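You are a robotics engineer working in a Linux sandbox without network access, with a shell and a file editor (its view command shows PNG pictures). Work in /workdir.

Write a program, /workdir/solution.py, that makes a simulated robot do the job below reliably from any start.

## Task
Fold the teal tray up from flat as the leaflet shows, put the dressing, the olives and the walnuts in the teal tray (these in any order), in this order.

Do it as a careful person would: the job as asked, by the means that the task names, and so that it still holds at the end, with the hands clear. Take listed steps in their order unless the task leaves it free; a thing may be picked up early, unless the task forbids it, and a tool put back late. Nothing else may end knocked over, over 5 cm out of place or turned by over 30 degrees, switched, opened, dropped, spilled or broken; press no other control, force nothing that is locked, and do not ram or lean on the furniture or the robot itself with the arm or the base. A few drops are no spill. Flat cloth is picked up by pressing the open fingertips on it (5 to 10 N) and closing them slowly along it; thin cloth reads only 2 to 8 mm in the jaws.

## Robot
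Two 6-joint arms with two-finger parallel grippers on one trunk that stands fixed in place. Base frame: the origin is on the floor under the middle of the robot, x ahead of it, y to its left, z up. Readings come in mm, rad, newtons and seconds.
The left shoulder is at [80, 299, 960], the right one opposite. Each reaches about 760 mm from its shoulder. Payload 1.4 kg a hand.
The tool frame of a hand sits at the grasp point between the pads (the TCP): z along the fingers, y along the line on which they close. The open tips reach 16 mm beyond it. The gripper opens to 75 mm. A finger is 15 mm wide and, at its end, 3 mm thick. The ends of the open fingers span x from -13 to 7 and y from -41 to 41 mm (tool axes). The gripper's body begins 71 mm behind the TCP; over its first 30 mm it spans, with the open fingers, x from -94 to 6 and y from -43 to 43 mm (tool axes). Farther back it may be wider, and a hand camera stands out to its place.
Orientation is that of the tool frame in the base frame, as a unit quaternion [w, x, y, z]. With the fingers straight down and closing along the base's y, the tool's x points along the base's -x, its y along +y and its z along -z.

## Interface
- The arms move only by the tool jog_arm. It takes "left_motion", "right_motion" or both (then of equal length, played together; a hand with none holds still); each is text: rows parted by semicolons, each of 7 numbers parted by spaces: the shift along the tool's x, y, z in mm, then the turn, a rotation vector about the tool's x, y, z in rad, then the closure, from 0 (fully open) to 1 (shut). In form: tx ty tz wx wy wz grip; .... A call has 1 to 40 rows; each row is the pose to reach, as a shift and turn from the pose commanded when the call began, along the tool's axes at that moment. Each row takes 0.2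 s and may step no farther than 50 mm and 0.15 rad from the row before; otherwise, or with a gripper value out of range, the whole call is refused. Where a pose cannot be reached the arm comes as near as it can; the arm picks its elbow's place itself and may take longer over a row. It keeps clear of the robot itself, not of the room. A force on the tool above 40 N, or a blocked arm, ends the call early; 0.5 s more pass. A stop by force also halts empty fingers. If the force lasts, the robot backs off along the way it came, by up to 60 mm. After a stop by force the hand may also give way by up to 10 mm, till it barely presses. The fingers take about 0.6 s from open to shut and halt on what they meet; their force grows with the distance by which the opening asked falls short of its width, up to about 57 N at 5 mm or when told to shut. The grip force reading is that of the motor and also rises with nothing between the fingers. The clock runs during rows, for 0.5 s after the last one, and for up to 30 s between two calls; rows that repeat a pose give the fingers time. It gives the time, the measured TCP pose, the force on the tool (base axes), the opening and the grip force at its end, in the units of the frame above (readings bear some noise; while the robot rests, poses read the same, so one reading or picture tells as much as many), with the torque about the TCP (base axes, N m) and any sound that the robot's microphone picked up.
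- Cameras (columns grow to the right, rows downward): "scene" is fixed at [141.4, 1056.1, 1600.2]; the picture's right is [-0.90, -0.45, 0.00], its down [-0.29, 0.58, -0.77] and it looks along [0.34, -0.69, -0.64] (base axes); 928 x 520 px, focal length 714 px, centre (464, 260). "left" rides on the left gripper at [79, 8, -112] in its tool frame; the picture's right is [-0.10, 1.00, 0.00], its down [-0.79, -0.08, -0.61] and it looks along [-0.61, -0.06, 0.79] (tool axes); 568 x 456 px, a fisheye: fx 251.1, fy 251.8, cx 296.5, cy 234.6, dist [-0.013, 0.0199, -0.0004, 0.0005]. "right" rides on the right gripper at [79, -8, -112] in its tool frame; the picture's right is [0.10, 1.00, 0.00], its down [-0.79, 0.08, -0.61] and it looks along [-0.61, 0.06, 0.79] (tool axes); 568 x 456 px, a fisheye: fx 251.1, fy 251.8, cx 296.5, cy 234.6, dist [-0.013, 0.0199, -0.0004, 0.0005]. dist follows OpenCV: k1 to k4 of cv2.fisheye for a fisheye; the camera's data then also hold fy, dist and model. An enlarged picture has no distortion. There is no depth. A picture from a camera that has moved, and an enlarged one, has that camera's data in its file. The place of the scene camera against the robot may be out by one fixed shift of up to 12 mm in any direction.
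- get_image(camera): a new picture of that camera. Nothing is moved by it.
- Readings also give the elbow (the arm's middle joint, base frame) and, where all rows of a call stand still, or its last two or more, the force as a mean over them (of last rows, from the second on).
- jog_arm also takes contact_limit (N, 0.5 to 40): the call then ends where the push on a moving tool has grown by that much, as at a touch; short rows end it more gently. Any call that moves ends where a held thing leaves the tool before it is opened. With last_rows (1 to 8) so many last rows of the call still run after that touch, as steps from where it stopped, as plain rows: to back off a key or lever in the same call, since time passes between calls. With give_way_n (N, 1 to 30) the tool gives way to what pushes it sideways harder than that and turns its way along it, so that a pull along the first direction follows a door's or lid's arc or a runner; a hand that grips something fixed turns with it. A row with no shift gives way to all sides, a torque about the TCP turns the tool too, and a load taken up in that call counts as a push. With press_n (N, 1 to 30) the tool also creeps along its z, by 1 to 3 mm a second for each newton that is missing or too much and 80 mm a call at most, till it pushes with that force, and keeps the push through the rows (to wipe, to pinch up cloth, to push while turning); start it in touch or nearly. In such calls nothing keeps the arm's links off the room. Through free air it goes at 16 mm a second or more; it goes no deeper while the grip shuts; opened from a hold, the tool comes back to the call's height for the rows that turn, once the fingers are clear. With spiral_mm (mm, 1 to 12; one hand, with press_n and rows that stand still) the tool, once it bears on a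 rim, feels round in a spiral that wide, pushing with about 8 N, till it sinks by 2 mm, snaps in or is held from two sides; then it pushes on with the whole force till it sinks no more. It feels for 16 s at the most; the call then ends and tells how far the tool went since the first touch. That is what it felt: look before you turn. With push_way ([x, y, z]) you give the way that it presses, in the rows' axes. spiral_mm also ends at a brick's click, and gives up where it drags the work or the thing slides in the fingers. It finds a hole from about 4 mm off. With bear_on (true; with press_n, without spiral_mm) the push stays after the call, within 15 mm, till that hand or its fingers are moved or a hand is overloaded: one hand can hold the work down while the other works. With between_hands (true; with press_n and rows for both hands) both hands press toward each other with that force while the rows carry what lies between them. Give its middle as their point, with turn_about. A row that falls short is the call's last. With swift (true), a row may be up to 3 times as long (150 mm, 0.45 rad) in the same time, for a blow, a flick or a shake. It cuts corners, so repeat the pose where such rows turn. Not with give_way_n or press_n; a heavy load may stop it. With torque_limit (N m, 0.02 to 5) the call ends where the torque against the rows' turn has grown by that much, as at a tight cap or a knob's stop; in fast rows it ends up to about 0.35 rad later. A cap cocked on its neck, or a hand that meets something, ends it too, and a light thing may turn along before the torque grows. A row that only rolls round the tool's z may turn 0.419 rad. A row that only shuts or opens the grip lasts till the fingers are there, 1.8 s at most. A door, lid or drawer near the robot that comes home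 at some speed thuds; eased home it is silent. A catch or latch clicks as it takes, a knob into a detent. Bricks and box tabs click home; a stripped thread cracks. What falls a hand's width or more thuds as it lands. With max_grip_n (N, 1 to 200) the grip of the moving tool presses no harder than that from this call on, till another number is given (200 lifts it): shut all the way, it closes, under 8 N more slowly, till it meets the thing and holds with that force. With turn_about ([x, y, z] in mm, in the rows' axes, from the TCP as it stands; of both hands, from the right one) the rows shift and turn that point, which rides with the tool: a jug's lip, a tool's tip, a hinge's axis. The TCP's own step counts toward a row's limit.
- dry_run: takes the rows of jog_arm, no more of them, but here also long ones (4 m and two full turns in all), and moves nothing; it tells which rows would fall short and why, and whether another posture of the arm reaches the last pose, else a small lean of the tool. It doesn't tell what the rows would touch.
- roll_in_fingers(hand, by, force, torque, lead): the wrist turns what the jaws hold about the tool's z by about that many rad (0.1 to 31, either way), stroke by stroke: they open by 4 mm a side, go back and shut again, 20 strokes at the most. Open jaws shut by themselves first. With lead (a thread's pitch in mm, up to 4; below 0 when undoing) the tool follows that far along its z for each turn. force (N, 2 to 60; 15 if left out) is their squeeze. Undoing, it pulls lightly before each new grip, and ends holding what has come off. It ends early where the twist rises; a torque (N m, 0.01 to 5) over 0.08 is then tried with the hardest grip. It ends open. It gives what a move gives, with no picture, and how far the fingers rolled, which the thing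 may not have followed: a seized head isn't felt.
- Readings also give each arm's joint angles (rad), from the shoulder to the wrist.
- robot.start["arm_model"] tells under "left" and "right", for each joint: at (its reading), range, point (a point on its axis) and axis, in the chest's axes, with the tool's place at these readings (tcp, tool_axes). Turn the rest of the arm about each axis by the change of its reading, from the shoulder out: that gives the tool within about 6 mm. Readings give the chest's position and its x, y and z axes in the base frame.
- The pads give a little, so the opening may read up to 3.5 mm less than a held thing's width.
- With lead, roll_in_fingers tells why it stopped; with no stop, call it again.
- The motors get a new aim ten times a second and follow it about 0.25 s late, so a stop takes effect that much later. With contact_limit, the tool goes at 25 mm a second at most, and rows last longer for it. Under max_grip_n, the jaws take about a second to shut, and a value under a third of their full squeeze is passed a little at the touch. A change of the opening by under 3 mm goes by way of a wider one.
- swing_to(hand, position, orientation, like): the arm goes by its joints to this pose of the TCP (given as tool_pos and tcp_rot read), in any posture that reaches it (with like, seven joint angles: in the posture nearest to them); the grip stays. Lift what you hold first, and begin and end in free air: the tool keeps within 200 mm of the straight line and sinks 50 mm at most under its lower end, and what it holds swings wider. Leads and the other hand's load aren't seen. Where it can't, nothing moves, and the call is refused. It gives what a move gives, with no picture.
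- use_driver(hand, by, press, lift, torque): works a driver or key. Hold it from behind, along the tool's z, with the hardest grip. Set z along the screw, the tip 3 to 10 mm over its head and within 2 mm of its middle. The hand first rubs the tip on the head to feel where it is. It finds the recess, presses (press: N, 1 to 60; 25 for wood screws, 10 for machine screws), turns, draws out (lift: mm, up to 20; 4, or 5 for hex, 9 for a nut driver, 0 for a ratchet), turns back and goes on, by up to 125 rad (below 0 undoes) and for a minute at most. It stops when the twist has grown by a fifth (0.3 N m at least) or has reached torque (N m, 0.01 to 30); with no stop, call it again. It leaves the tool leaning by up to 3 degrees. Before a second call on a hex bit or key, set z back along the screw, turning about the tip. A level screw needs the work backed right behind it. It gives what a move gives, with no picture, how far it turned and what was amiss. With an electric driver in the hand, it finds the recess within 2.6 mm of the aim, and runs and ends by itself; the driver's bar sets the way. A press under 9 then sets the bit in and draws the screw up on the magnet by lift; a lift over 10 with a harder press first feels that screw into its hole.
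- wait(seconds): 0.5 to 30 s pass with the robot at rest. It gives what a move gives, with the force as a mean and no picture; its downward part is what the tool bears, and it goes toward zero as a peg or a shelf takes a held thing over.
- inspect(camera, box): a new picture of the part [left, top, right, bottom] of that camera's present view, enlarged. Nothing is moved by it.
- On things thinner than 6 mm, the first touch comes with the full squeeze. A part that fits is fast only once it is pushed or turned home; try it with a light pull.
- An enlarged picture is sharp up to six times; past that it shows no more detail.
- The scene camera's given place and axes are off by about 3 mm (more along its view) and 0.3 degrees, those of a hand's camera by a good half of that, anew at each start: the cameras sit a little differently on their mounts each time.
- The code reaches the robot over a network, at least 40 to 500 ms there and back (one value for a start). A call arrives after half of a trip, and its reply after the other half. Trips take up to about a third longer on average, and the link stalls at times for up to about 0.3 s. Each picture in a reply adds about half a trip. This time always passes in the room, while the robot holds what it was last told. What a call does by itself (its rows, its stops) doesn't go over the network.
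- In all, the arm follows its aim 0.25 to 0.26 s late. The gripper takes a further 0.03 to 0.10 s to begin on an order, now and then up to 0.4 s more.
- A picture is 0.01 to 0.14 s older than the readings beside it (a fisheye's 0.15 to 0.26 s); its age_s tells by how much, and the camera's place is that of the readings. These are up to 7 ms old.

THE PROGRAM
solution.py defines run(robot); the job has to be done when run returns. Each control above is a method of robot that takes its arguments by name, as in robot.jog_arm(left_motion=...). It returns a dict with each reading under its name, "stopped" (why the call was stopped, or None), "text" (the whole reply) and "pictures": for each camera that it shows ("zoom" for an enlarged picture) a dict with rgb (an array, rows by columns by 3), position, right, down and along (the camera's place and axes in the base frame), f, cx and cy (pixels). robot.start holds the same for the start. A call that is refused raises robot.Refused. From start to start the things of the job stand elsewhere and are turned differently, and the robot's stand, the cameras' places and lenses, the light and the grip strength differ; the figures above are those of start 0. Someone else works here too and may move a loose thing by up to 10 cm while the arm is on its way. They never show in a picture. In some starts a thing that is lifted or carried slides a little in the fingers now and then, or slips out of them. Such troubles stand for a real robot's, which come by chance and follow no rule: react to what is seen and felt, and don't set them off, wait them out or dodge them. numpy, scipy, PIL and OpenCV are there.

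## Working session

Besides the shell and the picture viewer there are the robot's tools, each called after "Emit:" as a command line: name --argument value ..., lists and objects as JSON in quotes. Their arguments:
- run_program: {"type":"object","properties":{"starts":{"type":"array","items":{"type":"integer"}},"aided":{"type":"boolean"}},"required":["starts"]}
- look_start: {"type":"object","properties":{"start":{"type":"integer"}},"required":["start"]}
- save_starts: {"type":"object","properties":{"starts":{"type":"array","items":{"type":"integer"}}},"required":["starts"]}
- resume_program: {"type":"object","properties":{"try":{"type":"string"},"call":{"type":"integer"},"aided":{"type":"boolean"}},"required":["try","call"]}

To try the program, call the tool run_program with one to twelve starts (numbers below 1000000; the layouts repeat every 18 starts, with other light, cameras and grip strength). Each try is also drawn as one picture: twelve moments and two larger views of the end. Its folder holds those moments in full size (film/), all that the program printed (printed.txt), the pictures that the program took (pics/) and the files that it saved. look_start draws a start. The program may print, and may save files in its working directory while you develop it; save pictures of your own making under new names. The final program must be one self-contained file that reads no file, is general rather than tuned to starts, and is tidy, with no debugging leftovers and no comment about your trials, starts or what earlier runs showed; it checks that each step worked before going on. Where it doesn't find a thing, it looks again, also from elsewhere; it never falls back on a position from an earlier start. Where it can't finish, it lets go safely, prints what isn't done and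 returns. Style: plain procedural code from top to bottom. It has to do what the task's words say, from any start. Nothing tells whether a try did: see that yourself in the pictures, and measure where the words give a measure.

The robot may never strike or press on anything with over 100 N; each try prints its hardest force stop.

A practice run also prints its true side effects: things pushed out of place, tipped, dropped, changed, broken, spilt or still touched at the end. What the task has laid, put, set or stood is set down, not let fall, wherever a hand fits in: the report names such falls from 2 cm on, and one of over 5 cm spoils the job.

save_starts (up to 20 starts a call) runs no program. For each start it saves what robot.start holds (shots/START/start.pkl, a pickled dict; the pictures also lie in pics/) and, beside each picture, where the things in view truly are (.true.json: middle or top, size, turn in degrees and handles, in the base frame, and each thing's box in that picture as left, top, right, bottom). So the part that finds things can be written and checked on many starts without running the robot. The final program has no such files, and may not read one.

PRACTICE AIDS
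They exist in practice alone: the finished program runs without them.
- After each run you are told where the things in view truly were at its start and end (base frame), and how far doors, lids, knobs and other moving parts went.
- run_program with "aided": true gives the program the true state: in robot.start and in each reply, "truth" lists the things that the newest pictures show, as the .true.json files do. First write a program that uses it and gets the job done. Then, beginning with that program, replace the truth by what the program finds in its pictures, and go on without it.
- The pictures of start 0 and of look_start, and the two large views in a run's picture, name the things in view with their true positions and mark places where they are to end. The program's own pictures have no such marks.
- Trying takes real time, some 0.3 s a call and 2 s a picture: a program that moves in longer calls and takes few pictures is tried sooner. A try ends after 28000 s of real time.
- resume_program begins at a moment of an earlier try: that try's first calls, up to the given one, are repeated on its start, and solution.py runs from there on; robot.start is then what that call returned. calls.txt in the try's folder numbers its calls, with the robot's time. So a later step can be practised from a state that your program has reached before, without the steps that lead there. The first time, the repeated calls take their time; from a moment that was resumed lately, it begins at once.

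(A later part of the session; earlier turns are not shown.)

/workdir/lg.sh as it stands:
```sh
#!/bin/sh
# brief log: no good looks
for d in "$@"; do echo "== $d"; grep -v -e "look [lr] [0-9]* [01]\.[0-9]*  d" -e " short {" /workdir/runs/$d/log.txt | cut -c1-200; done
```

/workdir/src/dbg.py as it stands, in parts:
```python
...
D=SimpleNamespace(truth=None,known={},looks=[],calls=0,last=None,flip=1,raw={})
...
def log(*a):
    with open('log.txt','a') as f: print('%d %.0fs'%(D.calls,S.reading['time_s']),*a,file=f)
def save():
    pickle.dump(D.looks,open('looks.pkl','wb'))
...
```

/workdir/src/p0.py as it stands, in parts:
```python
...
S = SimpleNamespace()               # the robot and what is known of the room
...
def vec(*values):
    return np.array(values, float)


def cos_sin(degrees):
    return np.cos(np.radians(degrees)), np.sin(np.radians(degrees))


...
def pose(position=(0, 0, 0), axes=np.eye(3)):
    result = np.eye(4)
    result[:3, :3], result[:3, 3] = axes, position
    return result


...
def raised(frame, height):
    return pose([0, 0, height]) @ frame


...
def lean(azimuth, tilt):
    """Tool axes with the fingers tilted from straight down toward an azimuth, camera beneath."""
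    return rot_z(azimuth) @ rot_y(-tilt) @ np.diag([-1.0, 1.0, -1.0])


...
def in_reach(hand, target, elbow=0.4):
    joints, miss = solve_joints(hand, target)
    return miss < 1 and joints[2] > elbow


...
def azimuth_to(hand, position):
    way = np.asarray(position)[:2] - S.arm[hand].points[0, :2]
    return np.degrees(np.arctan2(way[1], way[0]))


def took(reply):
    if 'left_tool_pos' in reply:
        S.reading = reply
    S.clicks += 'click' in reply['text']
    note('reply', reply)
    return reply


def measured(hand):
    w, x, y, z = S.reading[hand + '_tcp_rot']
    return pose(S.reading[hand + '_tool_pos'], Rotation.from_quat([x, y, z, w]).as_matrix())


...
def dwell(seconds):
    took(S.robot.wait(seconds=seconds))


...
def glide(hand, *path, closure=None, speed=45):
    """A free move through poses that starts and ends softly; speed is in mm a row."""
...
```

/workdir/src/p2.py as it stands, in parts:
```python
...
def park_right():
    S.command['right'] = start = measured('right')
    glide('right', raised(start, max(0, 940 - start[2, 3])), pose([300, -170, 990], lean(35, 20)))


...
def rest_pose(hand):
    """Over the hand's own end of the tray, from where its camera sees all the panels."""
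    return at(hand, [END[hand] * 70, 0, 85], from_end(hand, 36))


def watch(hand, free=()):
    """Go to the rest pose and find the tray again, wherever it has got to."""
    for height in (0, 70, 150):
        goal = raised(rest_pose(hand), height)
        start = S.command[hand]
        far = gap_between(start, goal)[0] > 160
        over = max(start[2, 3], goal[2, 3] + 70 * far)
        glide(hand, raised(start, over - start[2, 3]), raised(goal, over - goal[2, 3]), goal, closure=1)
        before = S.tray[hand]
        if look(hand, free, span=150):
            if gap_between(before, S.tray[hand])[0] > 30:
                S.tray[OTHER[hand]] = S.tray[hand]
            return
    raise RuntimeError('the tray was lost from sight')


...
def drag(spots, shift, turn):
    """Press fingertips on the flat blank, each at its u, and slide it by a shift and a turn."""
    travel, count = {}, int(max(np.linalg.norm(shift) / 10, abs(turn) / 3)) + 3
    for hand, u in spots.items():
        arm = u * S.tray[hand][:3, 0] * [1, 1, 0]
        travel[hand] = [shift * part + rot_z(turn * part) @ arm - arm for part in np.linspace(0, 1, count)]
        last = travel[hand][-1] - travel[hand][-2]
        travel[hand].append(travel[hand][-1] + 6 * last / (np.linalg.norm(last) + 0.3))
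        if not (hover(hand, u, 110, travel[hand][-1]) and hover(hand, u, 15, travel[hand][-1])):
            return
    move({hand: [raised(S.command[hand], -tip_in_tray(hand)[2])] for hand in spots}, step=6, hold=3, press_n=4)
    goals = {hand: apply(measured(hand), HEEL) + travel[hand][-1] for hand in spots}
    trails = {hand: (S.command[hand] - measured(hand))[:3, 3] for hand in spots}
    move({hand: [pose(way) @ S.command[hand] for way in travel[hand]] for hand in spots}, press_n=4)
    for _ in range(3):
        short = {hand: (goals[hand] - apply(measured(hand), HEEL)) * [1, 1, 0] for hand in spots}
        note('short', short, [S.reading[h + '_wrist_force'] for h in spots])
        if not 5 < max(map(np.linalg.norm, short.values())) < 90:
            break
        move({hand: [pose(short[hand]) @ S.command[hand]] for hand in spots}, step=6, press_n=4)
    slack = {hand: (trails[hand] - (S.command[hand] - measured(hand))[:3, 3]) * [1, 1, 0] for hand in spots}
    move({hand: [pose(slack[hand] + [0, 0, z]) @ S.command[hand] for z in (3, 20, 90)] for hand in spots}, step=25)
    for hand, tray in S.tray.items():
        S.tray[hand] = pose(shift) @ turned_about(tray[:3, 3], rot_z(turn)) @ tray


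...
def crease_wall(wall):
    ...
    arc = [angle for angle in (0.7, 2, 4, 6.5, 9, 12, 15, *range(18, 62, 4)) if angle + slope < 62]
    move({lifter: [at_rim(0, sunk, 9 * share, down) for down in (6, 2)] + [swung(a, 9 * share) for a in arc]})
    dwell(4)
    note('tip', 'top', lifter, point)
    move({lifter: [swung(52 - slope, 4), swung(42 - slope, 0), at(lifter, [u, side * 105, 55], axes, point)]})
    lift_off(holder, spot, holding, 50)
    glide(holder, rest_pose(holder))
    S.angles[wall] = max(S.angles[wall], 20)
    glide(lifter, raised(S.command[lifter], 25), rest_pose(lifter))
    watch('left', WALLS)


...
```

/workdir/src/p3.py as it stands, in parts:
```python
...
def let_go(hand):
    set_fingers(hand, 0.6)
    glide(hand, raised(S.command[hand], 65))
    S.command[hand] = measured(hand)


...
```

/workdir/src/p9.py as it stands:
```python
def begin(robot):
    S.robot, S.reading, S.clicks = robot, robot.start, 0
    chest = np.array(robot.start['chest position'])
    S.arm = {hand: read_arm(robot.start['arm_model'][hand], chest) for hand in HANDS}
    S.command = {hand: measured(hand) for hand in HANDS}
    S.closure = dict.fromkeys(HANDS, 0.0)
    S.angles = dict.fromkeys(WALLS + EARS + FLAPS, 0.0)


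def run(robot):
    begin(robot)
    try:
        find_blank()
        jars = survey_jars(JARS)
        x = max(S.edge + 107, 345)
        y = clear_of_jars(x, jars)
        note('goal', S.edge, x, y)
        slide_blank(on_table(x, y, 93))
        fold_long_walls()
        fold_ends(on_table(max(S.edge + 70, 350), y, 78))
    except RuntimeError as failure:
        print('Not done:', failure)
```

View /workdir/start0/pics/000_scene.png

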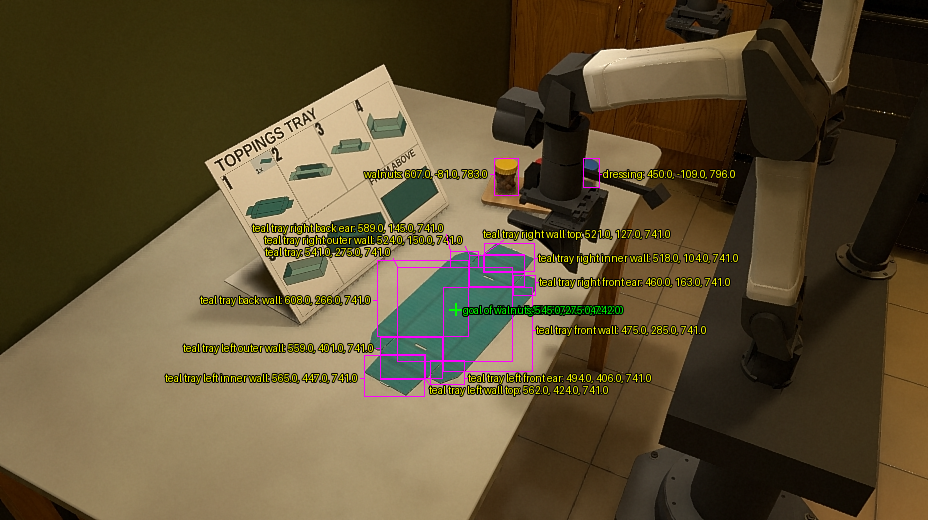

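```bash
cd /workdir; grep -n "short {" runs/059_start5/log.txt | cut -c1-220 | head -20; grep -n "short {" runs/059_start0/log.txt | cut -c1-220; head -30 runs/059_start5/calls.txt | cut -c1-160; ls runs/059_start0
```

```text
7:11 16s short {'left': array([ 1., -6., -0.])} [[-2.9, 2.1, 3.4]] (338 233 y109 t0) W 0 0
8:12 18s short {'left': array([ 1., -1., -0.])} [[-0.7, 2.5, 4.5]] (339 229 y109 t0) W 0 0
14:23 34s short {'left': array([ 0., -5., -0.])} [[-2.0, 2.1, 2.2]] (344 209 y109 t0) W 0 0
22:38 57s short {'left': array([ 9., -7., -0.]), 'right': array([-19., -27.,   0.])} [[-3.1, 1.7, 5.9], [2.8, 4.0, 7.3]] (337 190 y108 t0) W 0 0
23:39 59s short {'left': array([-4.,  4., -0.]), 'right': array([-6., -8.,  0.])} [[-2.4, 0.4, 3.1], [2.8, 5.6, 9.5]] (334 177 y104 t0) W 0 0
24:40 60s short {'left': array([-4.,  3., -0.]), 'right': array([-3., -3.,  0.])} [[0.6, -0.8, 4.9], [2.9, 6.2, 7.5]] (333 175 y104 t0) W 0 0
31:55 85s short {'left': array([ 0., -0., -0.]), 'right': array([ -8., -12.,  -0.])} [[-0.9, -1.0, 1.9], [0.9, 2.6, 6.7]] (333 175 y103 t0) W 0 0
32:56 86s short {'left': array([0., 0., 0.]), 'right': array([-6., -9., -0.])} [[-2.0, 0.6, 5.4], [-0.3, 2.4, 6.2]] (333 174 y103 t0) W 0 0
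33:57 87s short {'left': array([0., 0., 0.]), 'right': array([-4., -6.,  0.])} [[-2.6, 0.4, 5.6], [1.7, 4.9, 5.9]] (333 173 y103 t0) W 0 0
40:72 112s short {'left': array([ 0.,  1., -0.]), 'right': array([ -7., -10.,  -0.])} [[-1.6, 0.3, 0.4], [0.4, 3.1, 6.9]] (333 173 y103 t0) W 0 0
41:73 114s short {'left': array([ 1., -0.,  0.]), 'right': array([-6., -8., -0.])} [[-2.5, -0.5, 7.7], [2.6, 4.0, 5.9]] (333 173 y103 t0) W 0 0
42:74 115s short {'left': array([1., 0., 0.]), 'right': array([-4., -6., -0.])} [[-2.3, -0.3, 5.8], [3.2, 4.3, 4.8]] (333 173 y102 t0) W 0 0
49:89 140s short {'left': array([ 0.,  0., -0.]), 'right': array([-5., -9., -0.])} [[-1.3, -0.6, 1.7], [0.9, 2.1, 7.7]] (333 172 y102 t0) W 0 0
50:90 141s short {'left': array([1., 0., 0.]), 'right': array([-4., -8., -0.])} [[-3.3, 0.1, 5.3], [2.3, 4.5, 5.1]] (333 172 y102 t0) W 0 0
51:91 142s short {'left': array([0., 0., 0.]), 'right': array([-4., -6.,  0.])} [[-3.7, 0.7, 10.4], [1.2, 4.1, 6.2]] (333 172 y102 t0) W 0 0
58:106 167s short {'left': array([-0., -0., -0.]), 'right': array([-4., -9., -0.])} [[-2.4, 0.3, 0.8], [1.0, 3.1, 7.1]] (333 172 y102 t0) W 0 0
59:107 168s short {'left': array([-0., -0.,  0.]), 'right': array([-4., -8., -0.])} [[-0.5, 0.8, 3.6], [2.6, 4.0, 5.5]] (333 172 y102 t0) W 0 0
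60:108 169s short {'left': array([0., 1., 0.]), 'right': array([-3., -7., -0.])} [[-1.1, 0.8, 6.6], [1.3, 4.9, 6.4]] (333 172 y102 t0) W 0 0
67:123 194s short {'left': array([ 1.,  1., -0.]), 'right': array([-4., -9., -0.])} [[-1.0, 0.1, 1.0], [1.0, 2.2, 6.1]] (334 172 y101 t0) W 0 0
68:124 195s short {'left': array([-0., -0.,  0.]), 'right': array([-4., -8., -0.])} [[-2.7, 0.8, 5.6], [0.8, 3.6, 5.0]] (334 172 y101 t0) W 0 0
7:11 17s short {'left': array([-20.,  -8.,   0.])} [[5.4, 2.8, 9.3]] (491 195 y81 t0) W 0 0
8:12 18s short {'left': array([-5.,  5.,  0.])} [[5.3, 1.5, 7.7]] (478 185 y81 t0) W 0 0
9:13 19s short {'left': array([-0.,  5.,  0.])} [[3.9, 0.1, 7.2]] (475 184 y81 t0) W 0 0
16:27 39s short {'left': array([-27.,  -7.,   0.]), 'right': array([ 5., -8.,  0.])} [[3.1, 2.3, 9.0], [-5.8, -2.3, 4.3]] (473 178 y84 t0) W 0 0
17:28 40s short {'left': array([-7., -0.,  0.]), 'right': array([-1., -1.,  0.])} [[5.7, 1.6, 8.3], [-3.8, 0.4, 7.4]] (467 171 y89 t0) W 0 0
18:29 41s short {'left': array([-0.,  1.,  0.]), 'right': array([-1.,  1., -0.])} [[4.5, 0.7, 7.6], [0.2, 2.4, 5.8]] (464 170 y91 t0) W 0 0
1 0.1 s get_image
2 3.6 s jog_arm
3 3.8 s get_image
4 6.3 s jog_arm
5 6.5 s get_image
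6 8.3 s jog_arm
7 8.5 s get_image
8 10.9 s jog_arm
9 11.0 s get_image
10 13.2 s jog_arm
11 16.5 s jog_arm
12 17.6 s jog_arm
13 19.5 s jog_arm
14 21.6 s jog_arm
15 21.8 s get_image
16 24.0 s jog_arm
17 24.2 s get_image
18 26.2 s jog_arm
19 26.4 s get_image
20 28.7 s jog_arm
21 28.9 s get_image
22 31.1 s jog_arm
23 33.7 s jog_arm
24 35.5 s jog_arm
25 37.2 s jog_arm
26 37.4 s get_image
27 39.5 s jog_arm
28 39.7 s get_image
29 42.5 s jog_arm
30 42.8 s get_image
calls.txt
film
film.png
log.txt
looks.pkl
pics
printed.txt
solution.py
state_113.pkl
state_136.pkl
state_137.pkl
state_17.pkl
state_33.pkl
state_5.pkl
state_62.pkl
state_88.pkl
```

```bash
cd /workdir/src; python3 - <<'E'
import re
p=open('p0.py').read()
p=p.replace('''def took(reply):''','''def lifted(hand, height):
    """The hand's pose raised by a height, and drawn toward the shoulder as far as reach demands."""
    target = raised(S.command[hand], height)
    back = pose([*-10 * vec(*cos_sin(azimuth_to(hand, target[:3, 3]))), 0])
    for _ in range(12):
        if in_reach(hand, target, 0.3):
            break
        target = back @ target
    return target


def took(reply):''')
open('p0.py','w').write(p)
p=open('p2.py').read()
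p=p.replace('''    S.command['right'] = start = measured('right')
    glide('right', raised(start, max(0, 940 - start[2, 3])), pose([300, -170, 990], lean(35, 20)))
''','''    for _ in range(3):
        S.command['right'] = measured('right')
        height = max(0, 920 - S.command['right'][2, 3])
        if glide('right', lifted('right', height / 2), lifted('right', height), pose([300, -170, 990], lean(35, 20))):
            return
''')
p=p.replace("glide(hand, raised(start, over - start[2, 3]), raised(goal, over - goal[2, 3]), goal, closure=1)","glide(hand, lifted(hand, over - start[2, 3]), raised(goal, over - goal[2, 3]), goal, closure=1)")
p=p.replace("glide(lifter, raised(S.command[lifter], 25), rest_pose(lifter))","glide(lifter, lifted(lifter, 25), rest_pose(lifter))")
p=p.replace("press_n=4","press_n=9")
open('p2.py','w').write(p)
p=open('p3.py').read()
p=p.replace("glide(hand, raised(S.command[hand], 65))","glide(hand, lifted(hand, 65))")
open('p3.py','w').write(p)
E
cat > mkr.py <<'E'
#!/usr/bin/env python3
# mkr.py rundir call "code"  -> solution.py that resumes from that state
import sys,base64,subprocess,os
d,call,code=sys.argv[1:4]
parts=[f for f in('p0.py','p1.py','p2.py','p3.py','p4.py','p9.py','dbg.py') if os.path.exists('/workdir/src/'+f)]
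subprocess.run(['/workdir/src/mk.sh',*parts])
b=base64.b64encode(open('/workdir/runs/%s/state_%s.pkl'%(d,call),'rb').read()).decode()
open('/workdir/solution.py','a').write('''
def run(robot):
    import base64
    vars(S).update(pickle.loads(base64.b64decode(%r)))
    S.robot,S.reading=robot,robot.start; D.truth=robot.start.get('truth'); D.calls=%s
    if 'left_tool_pos' not in S.reading: dwell(0.5)
    try: exec(%r,globals())
    except RuntimeError as e: log('FAILED',e); print('Not done:',e)
    finally: save()
'''%(b,call,code))
E
chmod +x mkr.py; cat > b.sh <<'E'
#!/bin/sh
cd /workdir/src; ./mk.sh $(ls p0.py p1.py p2.py p3.py p4.py p9.py dbg.py -U 2>/dev/null)
E
chmod +x b.sh; ./b.sh; cat ../runs/059_start0/calls.txt | sed -n 130,140p; ls ../runs/058_start17; tail -3 ../runs/058_start17/log.txt
```

```text
130 187.2 s jog_arm
131 188.6 s jog_arm
132 190.6 s jog_arm
133 192.2 s jog_arm
134 194.2 s jog_arm
135 195.6 s jog_arm
136 195.7 s get_image
137 197.2 s jog_arm
138 199.0 s jog_arm
139 199.1 s get_image
140 200.1 s jog_arm
calls.txt
film
film.png
log.txt
looks.pkl
pics
printed.txt
solution.py
state_114.pkl
state_131.pkl
state_157.pkl
state_181.pkl
state_19.pkl
state_207.pkl
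state_226.pkl
state_248.pkl
state_39.pkl
state_63.pkl
state_7.pkl
state_80.pkl
state_97.pkl
241 352s    top r [-55.  17.  14.] c [-64.  19.   7.] F [-1.  3.  9.] g 0.0 
248 361s    look l 98 0.93  d9 [62.  2. 80.] w-=94/86 w+=89/89
248 361s STEP raise_wall ('wall', 1) est W 94 89 |? ? o? t? i? |? ? o? t? i? TRUE (370 132 y103 t0) W 86 89 |-5 -12 o0 t1 i-0 |-5 -12 o0 t1 i0
```

Emit:
run_program --starts '[5,2]' --aided true

```text
start 5: the program ran to its end; ended at 674 s after 405 calls; force stops 0; side effects: none; picture: runs/060_start5/film.png
truly, at the start (base frame, mm): teal tray middle [330.0, 266.0, 741.0], turned 109.0 degrees; dressing middle [367.0, -253.0, 796.0], turned 149.0 degrees; teal tray inside top [326.0, 264.0, 742.0], turned 109.0 degrees; olives middle [338.0, -179.0, 790.0], turned 157.0 degrees; walnuts middle [309.0, -104.0, 783.0], turned 165.0 degrees; teal tray back wall middle [267.0, 243.0, 741.0], turned to -0.0 degrees (shut 90.0, open 0.0); prep board middle [338.0, -179.0, 746.0], turned -159.0 degrees; teal tray front wall middle [393.0, 288.0, 741.0], turned to -0.0 degrees (shut 90.0, open 0.0); teal tray left outer wall middle [372.0, 146.0, 741.0], turned to 0.0 degrees (shut 90.0, open 0.0); teal tray left back ear middle [309.0, 128.0, 741.0], turned to 0.0 degrees (shut 90.0, open 0.0); teal tray left wall top middle [380.0, 124.0, 741.0], turned to -0.0 degrees (shut 90.0, open 0.0); teal tray left front ear middle [432.0, 172.0, 741.0], turned to 0.0 degrees (shut 90.0, open 0.0); teal tray left inner wall middle [388.0, 102.0, 741.0], turned to -0.0 degrees (shut 90.0, open 0.0); teal tray right outer wall middle [288.0, 385.0, 741.0], turned to 0.0 degrees (shut 90.0, open 0.0); teal tray right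 back ear middle [228.0, 359.0, 741.0], turned to 0.0 degrees (shut 90.0, open 0.0); teal tray right front ear middle [351.0, 403.0, 741.0], turned to 0.0 degrees (shut 90.0, open 0.0)
truly, at the end (base frame, mm): teal tray middle [357.0, 224.0, 741.0], turned -103.0 degrees; dressing middle [367.0, -253.0, 796.0], turned 149.0 degrees; teal tray inside top [361.0, 223.0, 742.0], turned -103.0 degrees; olives middle [338.0, -179.0, 790.0], turned 157.0 degrees; walnuts middle [309.0, -104.0, 783.0], turned 165.0 degrees; teal tray left front ear middle [351.0, 329.0, 762.0], turned to 97.8 degrees (shut 90.0, open 0.0); teal tray left outer wall middle [385.0, 347.0, 748.0], turned to 19.2 degrees (shut 90.0, open 0.0); teal tray back wall middle [401.0, 214.0, 762.0], turned to 92.3 degrees (shut 90.0, open 0.0); teal tray front wall middle [310.0, 235.0, 762.0], turned to 84.9 degrees (shut 90.0, open 0.0); teal tray left back ear middle [440.0, 326.0, 761.0], turned to -43.6 degrees (shut 90.0, open 0.0); teal tray left wall top middle [390.0, 368.0, 756.0], turned to 1.1 degrees (shut 90.0, open 0.0); teal tray left inner wall middle [394.0, 389.0, 764.0], turned to 1.2 degrees (shut 90.0, open 0.0); teal tray right back ear middle [361.0, 120.0, 760.0], turned to 97.8 degrees (shut 90.0, open 0.0); teal tray right front ear middle [307.0, 130.0, 762.0], turned to 92.1 degrees (shut 90.0, open 0.0); teal tray right outer wall middle [329.0, 100.0, 741.0], turned to 0.1 degrees (shut 90.0, open 0.0); teal tray right wall top middle [324.0, 78.0, 741.0], turned to 0.1 degrees (shut 90.0, open 0.0)
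truly, parts that move: teal tray back wall turns from 90 (shut) to 0 (open) degrees: -0 at the start, -0.1 to 162.4 on the way, 92.3 at the end; teal tray front wall turns from 90 (shut) to 0 (open) degrees: -0 at the start, -0 to 142.9 on the way, 84.9 at the end; teal tray left outer wall turns from 90 (shut) to 0 (open) degrees: 0 at the start, -0.1 to 38.8 on the way, 19.2 at the end; teal tray left back ear turns from 90 (shut) to 0 (open) degrees: 0 at the start, -77.3 to 0.5 on the way, -43.6 at the end; teal tray left wall top turns from 90 (shut) to 0 (open) degrees: -0 at the start, -0 to 1.8 on the way, 1.1 at the end; teal tray left front ear turns from 90 (shut) to 0 (open) degrees: 0 at the start, -11.6 to 172 on the way, 97.8 at the end; teal tray left inner wall turns from 90 (shut) to 0 (open) degrees: -0 at the start, -0 to 1.4 on the way, 1.2 at the end; teal tray right outer wall turns from 90 (shut) to 0 (open) degrees: 0 at the start, -0.1 to 1.4 on the way, 0.1 at the end
Not done: the outer did not stay bent

start 2: the program ran to its end; ended at 557 s after 362 calls; force stops 0; side effects: none; picture: runs/060_start2/film.png
truly, at the start (base frame, mm): teal tray middle [413.0, 118.0, 741.0], turned -82.0 degrees; dressing middle [659.0, -130.0, 796.0], turned -46.0 degrees; teal tray inside top [417.0, 118.0, 742.0], turned -82.0 degrees; olives middle [667.0, -209.0, 790.0], turned -38.0 degrees; walnuts middle [675.0, -289.0, 783.0], turned -30.0 degrees; teal tray front wall middle [347.0, 109.0, 741.0], turned to -0.0 degrees (shut 90.0, open 0.0); teal tray left front ear middle [332.0, 230.0, 741.0], turned to 0.0 degrees (shut 90.0, open 0.0); teal tray right front ear middle [365.0, -12.0, 741.0], turned to 0.0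 degrees (shut 90.0, open 0.0); teal tray left outer wall middle [396.0, 244.0, 741.0], turned to 0.0 degrees (shut 90.0, open 0.0); teal tray right outer wall middle [431.0, -8.0, 741.0], turned to 0.0 degrees (shut 90.0, open 0.0); teal tray left wall top middle [393.0, 267.0, 741.0], turned to -0.0 degrees (shut 90.0, open 0.0); teal tray right wall top middle [434.0, -31.0, 741.0], turned to -0.0 degrees (shut 90.0, open 0.0); teal tray back wall middle [480.0, 127.0, 741.0], turned to -0.0 degrees (shut 90.0, open 0.0); teal tray left inner wall middle [390.0, 289.0, 741.0], turned to -0.0 degrees (shut 90.0, open 0.0); teal tray right inner wall middle [437.0, -53.0, 741.0], turned to -0.0 degrees (shut 90.0, open 0.0); teal tray left back ear middle [461.0, 248.0, 741.0], turned to 0.0 degrees (shut 90.0, open 0.0)
truly, at the end (base frame, mm): teal tray middle [376.0, 183.0, 741.0], turned 79.0 degrees; dressing middle [659.0, -130.0, 796.0], turned -46.0 degrees; teal tray inside top [372.0, 184.0, 742.0], turned 79.0 degrees; olives middle [667.0, -209.0, 790.0], turned -38.0 degrees; walnuts middle [675.0, -289.0, 783.0], turned -30.0 degrees; teal tray right front ear middle [423.0, 279.0, 761.0], turned to 90.9 degrees (shut 90.0, open 0.0); teal tray right back ear middle [367.0, 288.0, 762.0], turned to 95.3 degrees (shut 90.0, open 0.0); teal tray right outer wall middle [400.0, 306.0, 750.0], turned to 24.3 degrees (shut 90.0, open 0.0); teal tray front wall middle [423.0, 174.0, 762.0], turned to 86.5 degrees (shut 90.0, open 0.0); teal tray back wall middle [330.0, 192.0, 762.0], turned to 86.0 degrees (shut 90.0, open 0.0); teal tray right wall top middle [404.0, 327.0, 759.0], turned to 1.1 degrees (shut 90.0, open 0.0); teal tray right inner wall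 middle [407.0, 347.0, 770.0], turned to 1.2 degrees (shut 90.0, open 0.0); teal tray left front ear middle [385.0, 78.0, 761.0], turned to 96.4 degrees (shut 90.0, open 0.0); teal tray left back ear middle [330.0, 87.0, 762.0], turned to 90.6 degrees (shut 90.0, open 0.0); teal tray left outer wall middle [353.0, 58.0, 741.0], turned to 0.1 degrees (shut 90.0, open 0.0); teal tray left wall top middle [349.0, 35.0, 741.0], turned to 0.1 degrees (shut 90.0, open 0.0)
truly, parts that move: teal tray front wall turns from 90 (shut) to 0 (open) degrees: -0 at the start, -0.1 to 146.3 on the way, 86.5 at the end; teal tray left front ear turns from 90 (shut) to 0 (open) degrees: 0 at the start, -21.1 to 172 on the way, 96.4 at the end; teal tray right front ear turns from 90 (shut) to 0 (open) degrees: 0 at the start, -21.1 to 163.4 on the way, 90.9 at the end; teal tray left outer wall turns from 90 (shut) to 0 (open) degrees: 0 at the start, -0.2 to 1 on the way, 0.1 at the end; teal tray right outer wall turns from 90 (shut) to 0 (open) degrees: 0 at the start, 0 to 47.4 on the way, 24.3 at the end; teal tray left wall top turns from 90 (shut) to 0 (open) degrees: -0 at the start, -0 to 0.8 on the way, 0.1 at the end; teal tray right wall top turns from 90 (shut) to 0 (open) degrees: -0 at the start, -0 to 1.5 on the way, 1.1 at the end; teal tray back wall turns from 90 (shut) to 0 (open) degrees: -0 at the start, -0 to 144.5 on the way, 86 at the end
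Not done: the outer did not stay bent
```

```bash
cd /workdir; ./lg.sh 060_start2; grep -n "look l.*=" runs/060_start2/log.txt | tail -22
```

```text
== 060_start2
3 4s survey {'dressing': array([ 6., 20., -4.]), 'olives': array([ 8., 18., -3.]), 'walnuts': array([14., 17., -3.])}
3 4s goal 306.0 413.0 140 (413 118 y98 t0) W -0 -0
5 7s slide [ 1. 25. -0.] -4.555773750309285 (413 118 y98 t0) W -0 -0
17 21s slide [-4.  8. -0.] -4.233417744197553 (419 136 y98 t0) W 0 0
21 30s   ! ['right hand out of reach, approached as far as the arm can: row 3 (row 3: joint 4 at its end (1 is at the shoulder); short by 11.0 mm and 0.07 rad)']
39 47s    push r [-74.  84.  -2.] c [-67.  58.  -2.] F [-2.  9.  8.] g 0.0 (419 136 y98 t0) W -0 -0
42 57s    top r [-66. -13. 122.] c [-65. -11. 118.] F [-1.  2.  0.] g 0.0 (419 136 y98 t0) W 0 1
48 66s STEP crease_wall ('wall', -1) est W 1 -0 |0 0 o0 t0 i0 |0 0 o0 t0 i0 TRUE (418 136 y98 t0) W 0 1
63 81s    push r [-74.  84.  -2.] c [-67.  58.  -2.] F [-1.  7.  6.] g 0.0 (419 136 y98 t0) W 0 1
66 90s    top r [-72.   1. 119.] c [-65. -11. 118.] F [-2.  4.  4.] g 0.0 (445 140 y98 t65) W 65 6
72 100s STEP crease_wall ('wall', -1) est W 31 -0 |0 0 o0 t0 i0 |0 0 o0 t0 i0 TRUE (422 135 y100 t0) W 31 1
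89 116s    push l [ 80. -80.  11.] c [ 82. -57.   8.] F [-1. -4.  2.] g 0.0 (422 135 y100 t0) W 38 -0
92 125s    top l [ 78.  -4. 100.] c [83.  6. 99.] F [-1. -3.  1.] g 0.0 (405 132 y100 t52) W 49 52
98 134s STEP crease_wall ('wall', 1) est W 34 24 |0 0 o0 t0 i0 |0 0 o0 t0 i0 TRUE (420 134 y99 t0) W 35 24
103 140s    press r [-26.  18.  -4.] c [-62.  27. -33.] F [-1.  3. 27.] g 0.0 (420 134 y99 t0) W 35 24
110 147s    80 l [ 53. -51.  26.] c [ 56. -31.  24.] F [ 1. -4.  4.] g 0.0 (420 134 y99 t0) W 89 24
115 160s    top l [ 52. -29.  12.] c [62.  5.  2.] F [ 0. -4. 10.] g 0.0 (420 134 y99 t0) W 144 24 |-15 0 o0 t-0 i-0 |-15 0 o0 t-0 i-0
122 169s STEP raise_wall ('wall', -1) est W 87 26 |-0 0 o0 t0 i0 |0 0 o0 t0 i0 TRUE (420 135 y99 t0) W 86 24
127 175s    press l [ 25. -11.  -2.] c [ 55.  23. -23.] F [-1. -3. 22.] g 0.0 (420 135 y99 t0) W 86 24
134 183s    80 r [-56.  44.  29.] c [-55.  30.  38.] F [-3.  8.  1.] g 0.0 (420 135 y99 t0) W 86 82
138 195s    top r [-57.  15.  15.] c [-64.  19.   8.] F [-0.  3.  7.] g 0.0 (420 135 y99 t0) W 86 146 |-1 -21 o0 t-0 i-0 |-1 -21 o0 t-0 i-0
145 204s STEP raise_wall ('wall', 1) est W 88 86 |-0 -8 o0 t0 i0 |0 0 o0 t0 i0 TRUE (421 134 y99 t0) W 86 87
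147 210s mark bring [-45.   8.  -0.] -20.860920456751984 (421 134 y99 t0) W 86 87
154 218s    pinch l [ 1. 47. 15.] c [ 0. 47. 13.] F [-0.  1.  1.] g 1.0 (422 134 y98 t0) W 86 88
157 222s    carried l [31. 85. 16.] c [31. 88. 14.] F [0. 0. 6.] g 1.0 (378 141 y77 t0) W 86 88
161 228s mark bring [0. 1. 0.] 0.34255585658928567 (378 141 y78 t0) W 86 87
172 246s    pinch r [-29.  49.  15.] c [-30.  47.  13.] F [-1.  1. -1.] g 1.1 (378 141 y77 t0) W 86 90
175 249s    look l 110 0.84 BAD d0 [132.  84.  49.] 
177 251s    look l 98 0.74 BAD d3 [134.  82.   2.] 
180 261s    ear l [72. 25. 11.] c [72. 28. 10.] F [-0. -2. -0.] g 0.0 (375 139 y77 t1) W 86 90 |-1 172 o1 t-0 i-0 |-1 -8 o1 t-0 i-0
188 274s STEP tuck_ear ('ear', 1, 1) est W 88 88 |-1 85 o0 t0 i0 |0 0 o0 t0 i0 TRUE (377 142 y77 t0) W 86 87 |-1 97 o1 t-0 i-0 |-1 -8 o1 t-0 i-0
201 291s    pinch r [-29. -47.  13.] c [-30. -47.  13.] F [-0. -1.  1.] g 1.0 (380 142 y77 t0) W 90 87 |-1 97 o1 t-0 i-0 |-1 -8 o1 t-0 i-0
211 307s    ear l [ 72. -26.   7.] c [ 72. -28.  10.] F [-0.  1.  2.] g 0.0 (380 140 y76 t1) W 90 87 |163 97 o1 t-0 i-0 |-1 -8 o1 t-0 i-0
219 320s STEP tuck_ear ('ear', 1, -1) est W 88 87 |87 85 o0 t0 i0 |0 0 o0 t0 i0 TRUE (382 142 y77 t0) W 86 87 |91 97 o1 t-0 i-0 |-1 -8 o1 t-0 i-0
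220 324s mark bring [-5. -1. -0.] 181.03981680983964 (382 142 y77 t0) W 86 87 |91 97 o1 t-0 i-0 |-1 -8 o1 t-0 i-0
227 332s    pinch l [-30.  47.  13.] c [-30.  47.  13.] F [ 0. -1.  1.] g 1.0 (381 142 y76 t0) W 86 90 |91 97 o1 t-0 i-0 |-1 -8 o1 t-0 i-0
232 345s    carried l [ 28. -43.  16.] c [ 29. -42.  13.] F [-1.  1. 10.] g 1.0 (378 145 y77 t0) W 90 86 |-8 -1 o1 t0 i-0 |97 91 o1 t-0 i-0
236 351s mark bring [-2. -2. -0.] 1.577813593747294 (378 146 y77 t0) W 86 87 |91 97 o1 t-0 i-0 |-1 -8 o1 t0 i-0
250 378s    pinch r [-31.  46.  14.] c [-30.  47.  13.] F [-1. -0. -0.] g 1.0 (379 145 y76 t0) W 87 90 |-8 -1 o1 t0 i-0 |97 91 o0 t-0 i-0
253 381s    look l 103 0.82 BAD d3 [133.  84.  46.] 
255 383s    look l 99 0.74 BAD d4 [135.  78.   4.] 
258 392s    ear l [73. 24. 13.] c [72. 28. 10.] F [-0. -2. -1.] g 0.0 (376 145 y77 t0) W 87 90 |-8 171 o1 t0 i-0 |97 91 o0 t-0 i-0
266 406s STEP tuck_ear ('ear', 1, 1) est W 89 86 |-7 86 o0 t0 i0 |85 87 o0 t0 i0 TRUE (377 146 y77 t0) W 87 86 |-8 96 o1 t0 i-0 |97 91 o0 t-0 i-0
279 422s    pinch r [-28. -45.  15.] c [-30. -46.  13.] F [-1.  1.  2.] g 1.1 (378 146 y76 t0) W 91 86 |-8 96 o1 t0 i-0 |97 91 o0 t-0 i-0
293 442s    ear l [ 72. -26.  10.] c [ 72. -28.  10.] F [-1.  2.  0.] g 0.0 (376 146 y76 t0) W 90 86 |163 96 o1 t-0 i-0 |97 91 o0 t-0 i-0
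301 455s STEP tuck_ear ('ear', 1, -1) est W 88 86 |85 86 o0 t0 i0 |85 87 o0 t0 i0 TRUE (376 147 y76 t0) W 87 86 |92 96 o1 t-0 i-0 |97 91 o0 t-0 i-0
302 459s mark bring [-1. -5. -0.] 1.0363582041376418 (376 147 y76 t0) W 87 86 |92 96 o1 t-0 i-0 |97 91 o0 t-0 i-0
310 468s    pinch l [16. 48. 12.] c [15. 47. 13.] F [-1. -1.  2.] g 1.0 (373 147 y76 t0) W 87 90 |92 96 o1 t-0 i-0 |97 91 o0 t-0 i-0
311 472s   ! ['left hand out of reach, approached as far as the arm can: row 17 (row 17: joint 6 at its end (1 is at the shoulder); short by 6.0 mm and 0.052 rad)']
313 478s    tipped l [54. 48. 80.] c [58. 47. 81.] F [1. 1. 7.] g 1.0 (381 180 y76 t47) W 87 90 |91 96 o47 t1 i1 |97 91 o0 t-0 i-0
314 479s   ! ['left hand out of reach, approached as far as the arm can: row 3 (row 3: joint 6 at its end (1 is at the shoulder); short by 5.0 mm and 0.035 rad)']
316 482s   ! ['left hand out of reach, approached as far as the arm can: row 2 (row 2: joint 6 at its end (1 is at the shoulder); short by 17.0 mm and 0.0 rad)']
318 484s STEP crease_flap ('outer', 1) est W 88 86 |85 86 o25 t0 i0 |85 87 o0 t0 i0 TRUE (375 155 y76 t0) W 87 86 |91 96 o24 t1 i1 |97 91 o0 t0 i-0
326 494s    pinch l [15. 50. 11.] c [15. 47. 13.] F [ 0. -1.  1.] g 1.0 (371 156 y76 t0) W 87 90 |91 96 o24 t1 i1 |97 91 o0 t0 i-0
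327 498s   ! ['left hand out of reach, approached as far as the arm can: row 17 (row 17: joint 6 at its end (1 is at the shoulder); short by 8.0 mm and 0.07 rad)']
329 504s    tipped l [51. 48. 79.] c [58. 47. 81.] F [0. 1. 6.] g 1.0 (380 189 y77 t46) W 87 92 |91 96 o47 t1 i1 |97 91 o0 t0 i-0
330 505s   ! ['left hand out of reach, approached as far as the arm can: row 3 (row 3: joint 6 at its end (1 is at the shoulder); short by 5.0 mm and 0.035 rad)']
332 508s   ! ['left hand out of reach, approached as far as the arm can: row 2 (row 2: joint 6 at its end (1 is at the shoulder); short by 9.0 mm and 0.0 rad)']
334 510s STEP crease_flap ('outer', 1) est W 88 86 |85 86 o25 t0 i0 |85 87 o0 t0 i0 TRUE (375 163 y78 t0) W 87 86 |91 95 o24 t1 i1 |97 91 o1 t1 i-0
340 518s    pinch l [16. 47. 14.] c [15. 47. 13.] F [-0. -0.  1.] g 1.0 (373 164 y78 t0) W 87 90 |91 95 o24 t1 i1 |97 91 o1 t1 i-0
341 522s   ! ['left hand out of reach, approached as far as the arm can: row 17 (row 17: joint 6 at its end (1 is at the shoulder); short by 9.0 mm and 0.087 rad)']
343 527s    tipped l [51. 47. 79.] c [58. 47. 81.] F [0. 1. 8.] g 1.0 (380 195 y78 t45) W 87 91 |91 95 o46 t1 i1 |97 91 o1 t1 i-0
344 528s   ! ['left hand out of reach, approached as far as the arm can: row 3 (row 3: joint 6 at its end (1 is at the shoulder); short by 4.0 mm and 0.035 rad)']
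346 532s   ! ['left hand out of reach, approached as far as the arm can: row 2 (row 2: joint 6 at its end (1 is at the shoulder); short by 17.0 mm and 0.0 rad)']
348 534s STEP crease_flap ('outer', 1) est W 89 86 |85 86 o24 t0 i0 |85 87 o0 t0 i0 TRUE (377 175 y79 t0) W 87 86 |91 95 o24 t1 i1 |96 91 o-0 t0 i-0
354 542s    pinch l [15. 47. 14.] c [15. 47. 13.] F [ 0. -1.  1.] g 1.0 (375 176 y79 t0) W 86 90 |91 95 o24 t1 i1 |96 91 o0 t0 i-0
355 546s   ! ['left hand out of reach, approached as far as the arm can: row 16 (row 16: joint 6 at its end (1 is at the shoulder); short by 3.0 mm and 0.035 rad)']
357 551s    tipped l [50. 48. 78.] c [53. 47. 77.] F [ 0. -1.  8.] g 1.0 (380 205 y79 t44) W 86 91 |91 95 o44 t1 i1 |96 91 o0 t0 i-0
358 552s   ! ['left hand out of reach, approached as far as the arm can: row 3 (row 3: joint 6 at its end (1 is at the shoulder); short by 5.0 mm and 0.035 rad)']
360 555s   ! ['left hand out of reach, approached as far as the arm can: row 2 (row 2: joint 6 at its end (1 is at the shoulder); short by 18.0 mm and 0.0 rad)']
362 557s STEP crease_flap ('outer', 1) est W 88 87 |85 86 o23 t0 i0 |85 87 o0 t0 i0 TRUE (376 183 y79 t0) W 86 86 |91 95 o24 t1 i1 |96 91 o0 t0 i-0
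24:48 66s    look l 198 0.98  d1 [70.  1. 80.] w-=1/0 w+=-0/1
34:72 100s    look l 190 0.98  d4 [71. -1. 83.] w-=31/31 w+=-0/1
45:98 134s    look l 197 0.98  d3 [70.  0. 85.] w-=34/35 w+=24/24
54:122 169s    look l 165 0.98  d1 [72. -0. 81.] w-=87/86 w+=26/24 e+-=-0/-1 e--=0/-1
63:145 204s    look l 132 0.97  d3 [71.  3. 84.] w-=88/86 w+=86/87 e++=-8/-8 e-+=0/-8
72:163 231s    look l 113 0.98  d4 [71.  2. 81.] w-=88/86 w+=87/87 e++=-8/-8 e+-=-1/-1 e-+=0/-8 e--=0/-1
79:188 274s    look l 142 0.98  d2 [69. -4. 85.] w-=88/86 w+=88/87 e++=85/97
90:219 320s    look l 145 0.97  d2 [71.  2. 84.] w-=88/86 w+=87/87 e+-=87/91
99:241 363s    look l 144 0.98  d3 [69. -5. 84.] w-=90/87 w+=86/86 e++=1/-1 e+-=-7/-8
106:266 406s    look l 161 0.98  d0 [72. -2. 86.] w-=89/87 w+=86/86 e++=86/96
119:301 455s    look l 172 0.97  d3 [73.  0. 86.] w-=88/87 w+=86/86 e+-=85/92
122:304 460s    look l 173 0.97  d2 [72.  0. 85.] w-=88/87 w+=86/86
129:318 484s    look l 162 0.97  d11 [60. -2. 82.] w-=88/87 w+=86/86 o+=25/24
138:334 510s    look l 157 0.97  d11 [61. -4. 84.] w-=88/87 w+=86/86 o+=25/24
146:348 534s    look l 173 0.97  d16 [53. -1. 82.] w-=89/87 w+=86/86 o+=24/24
154:362 557s    look l 168 0.97  d11 [59. -1. 80.] w-=88/86 w+=87/86 o+=23/24
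```

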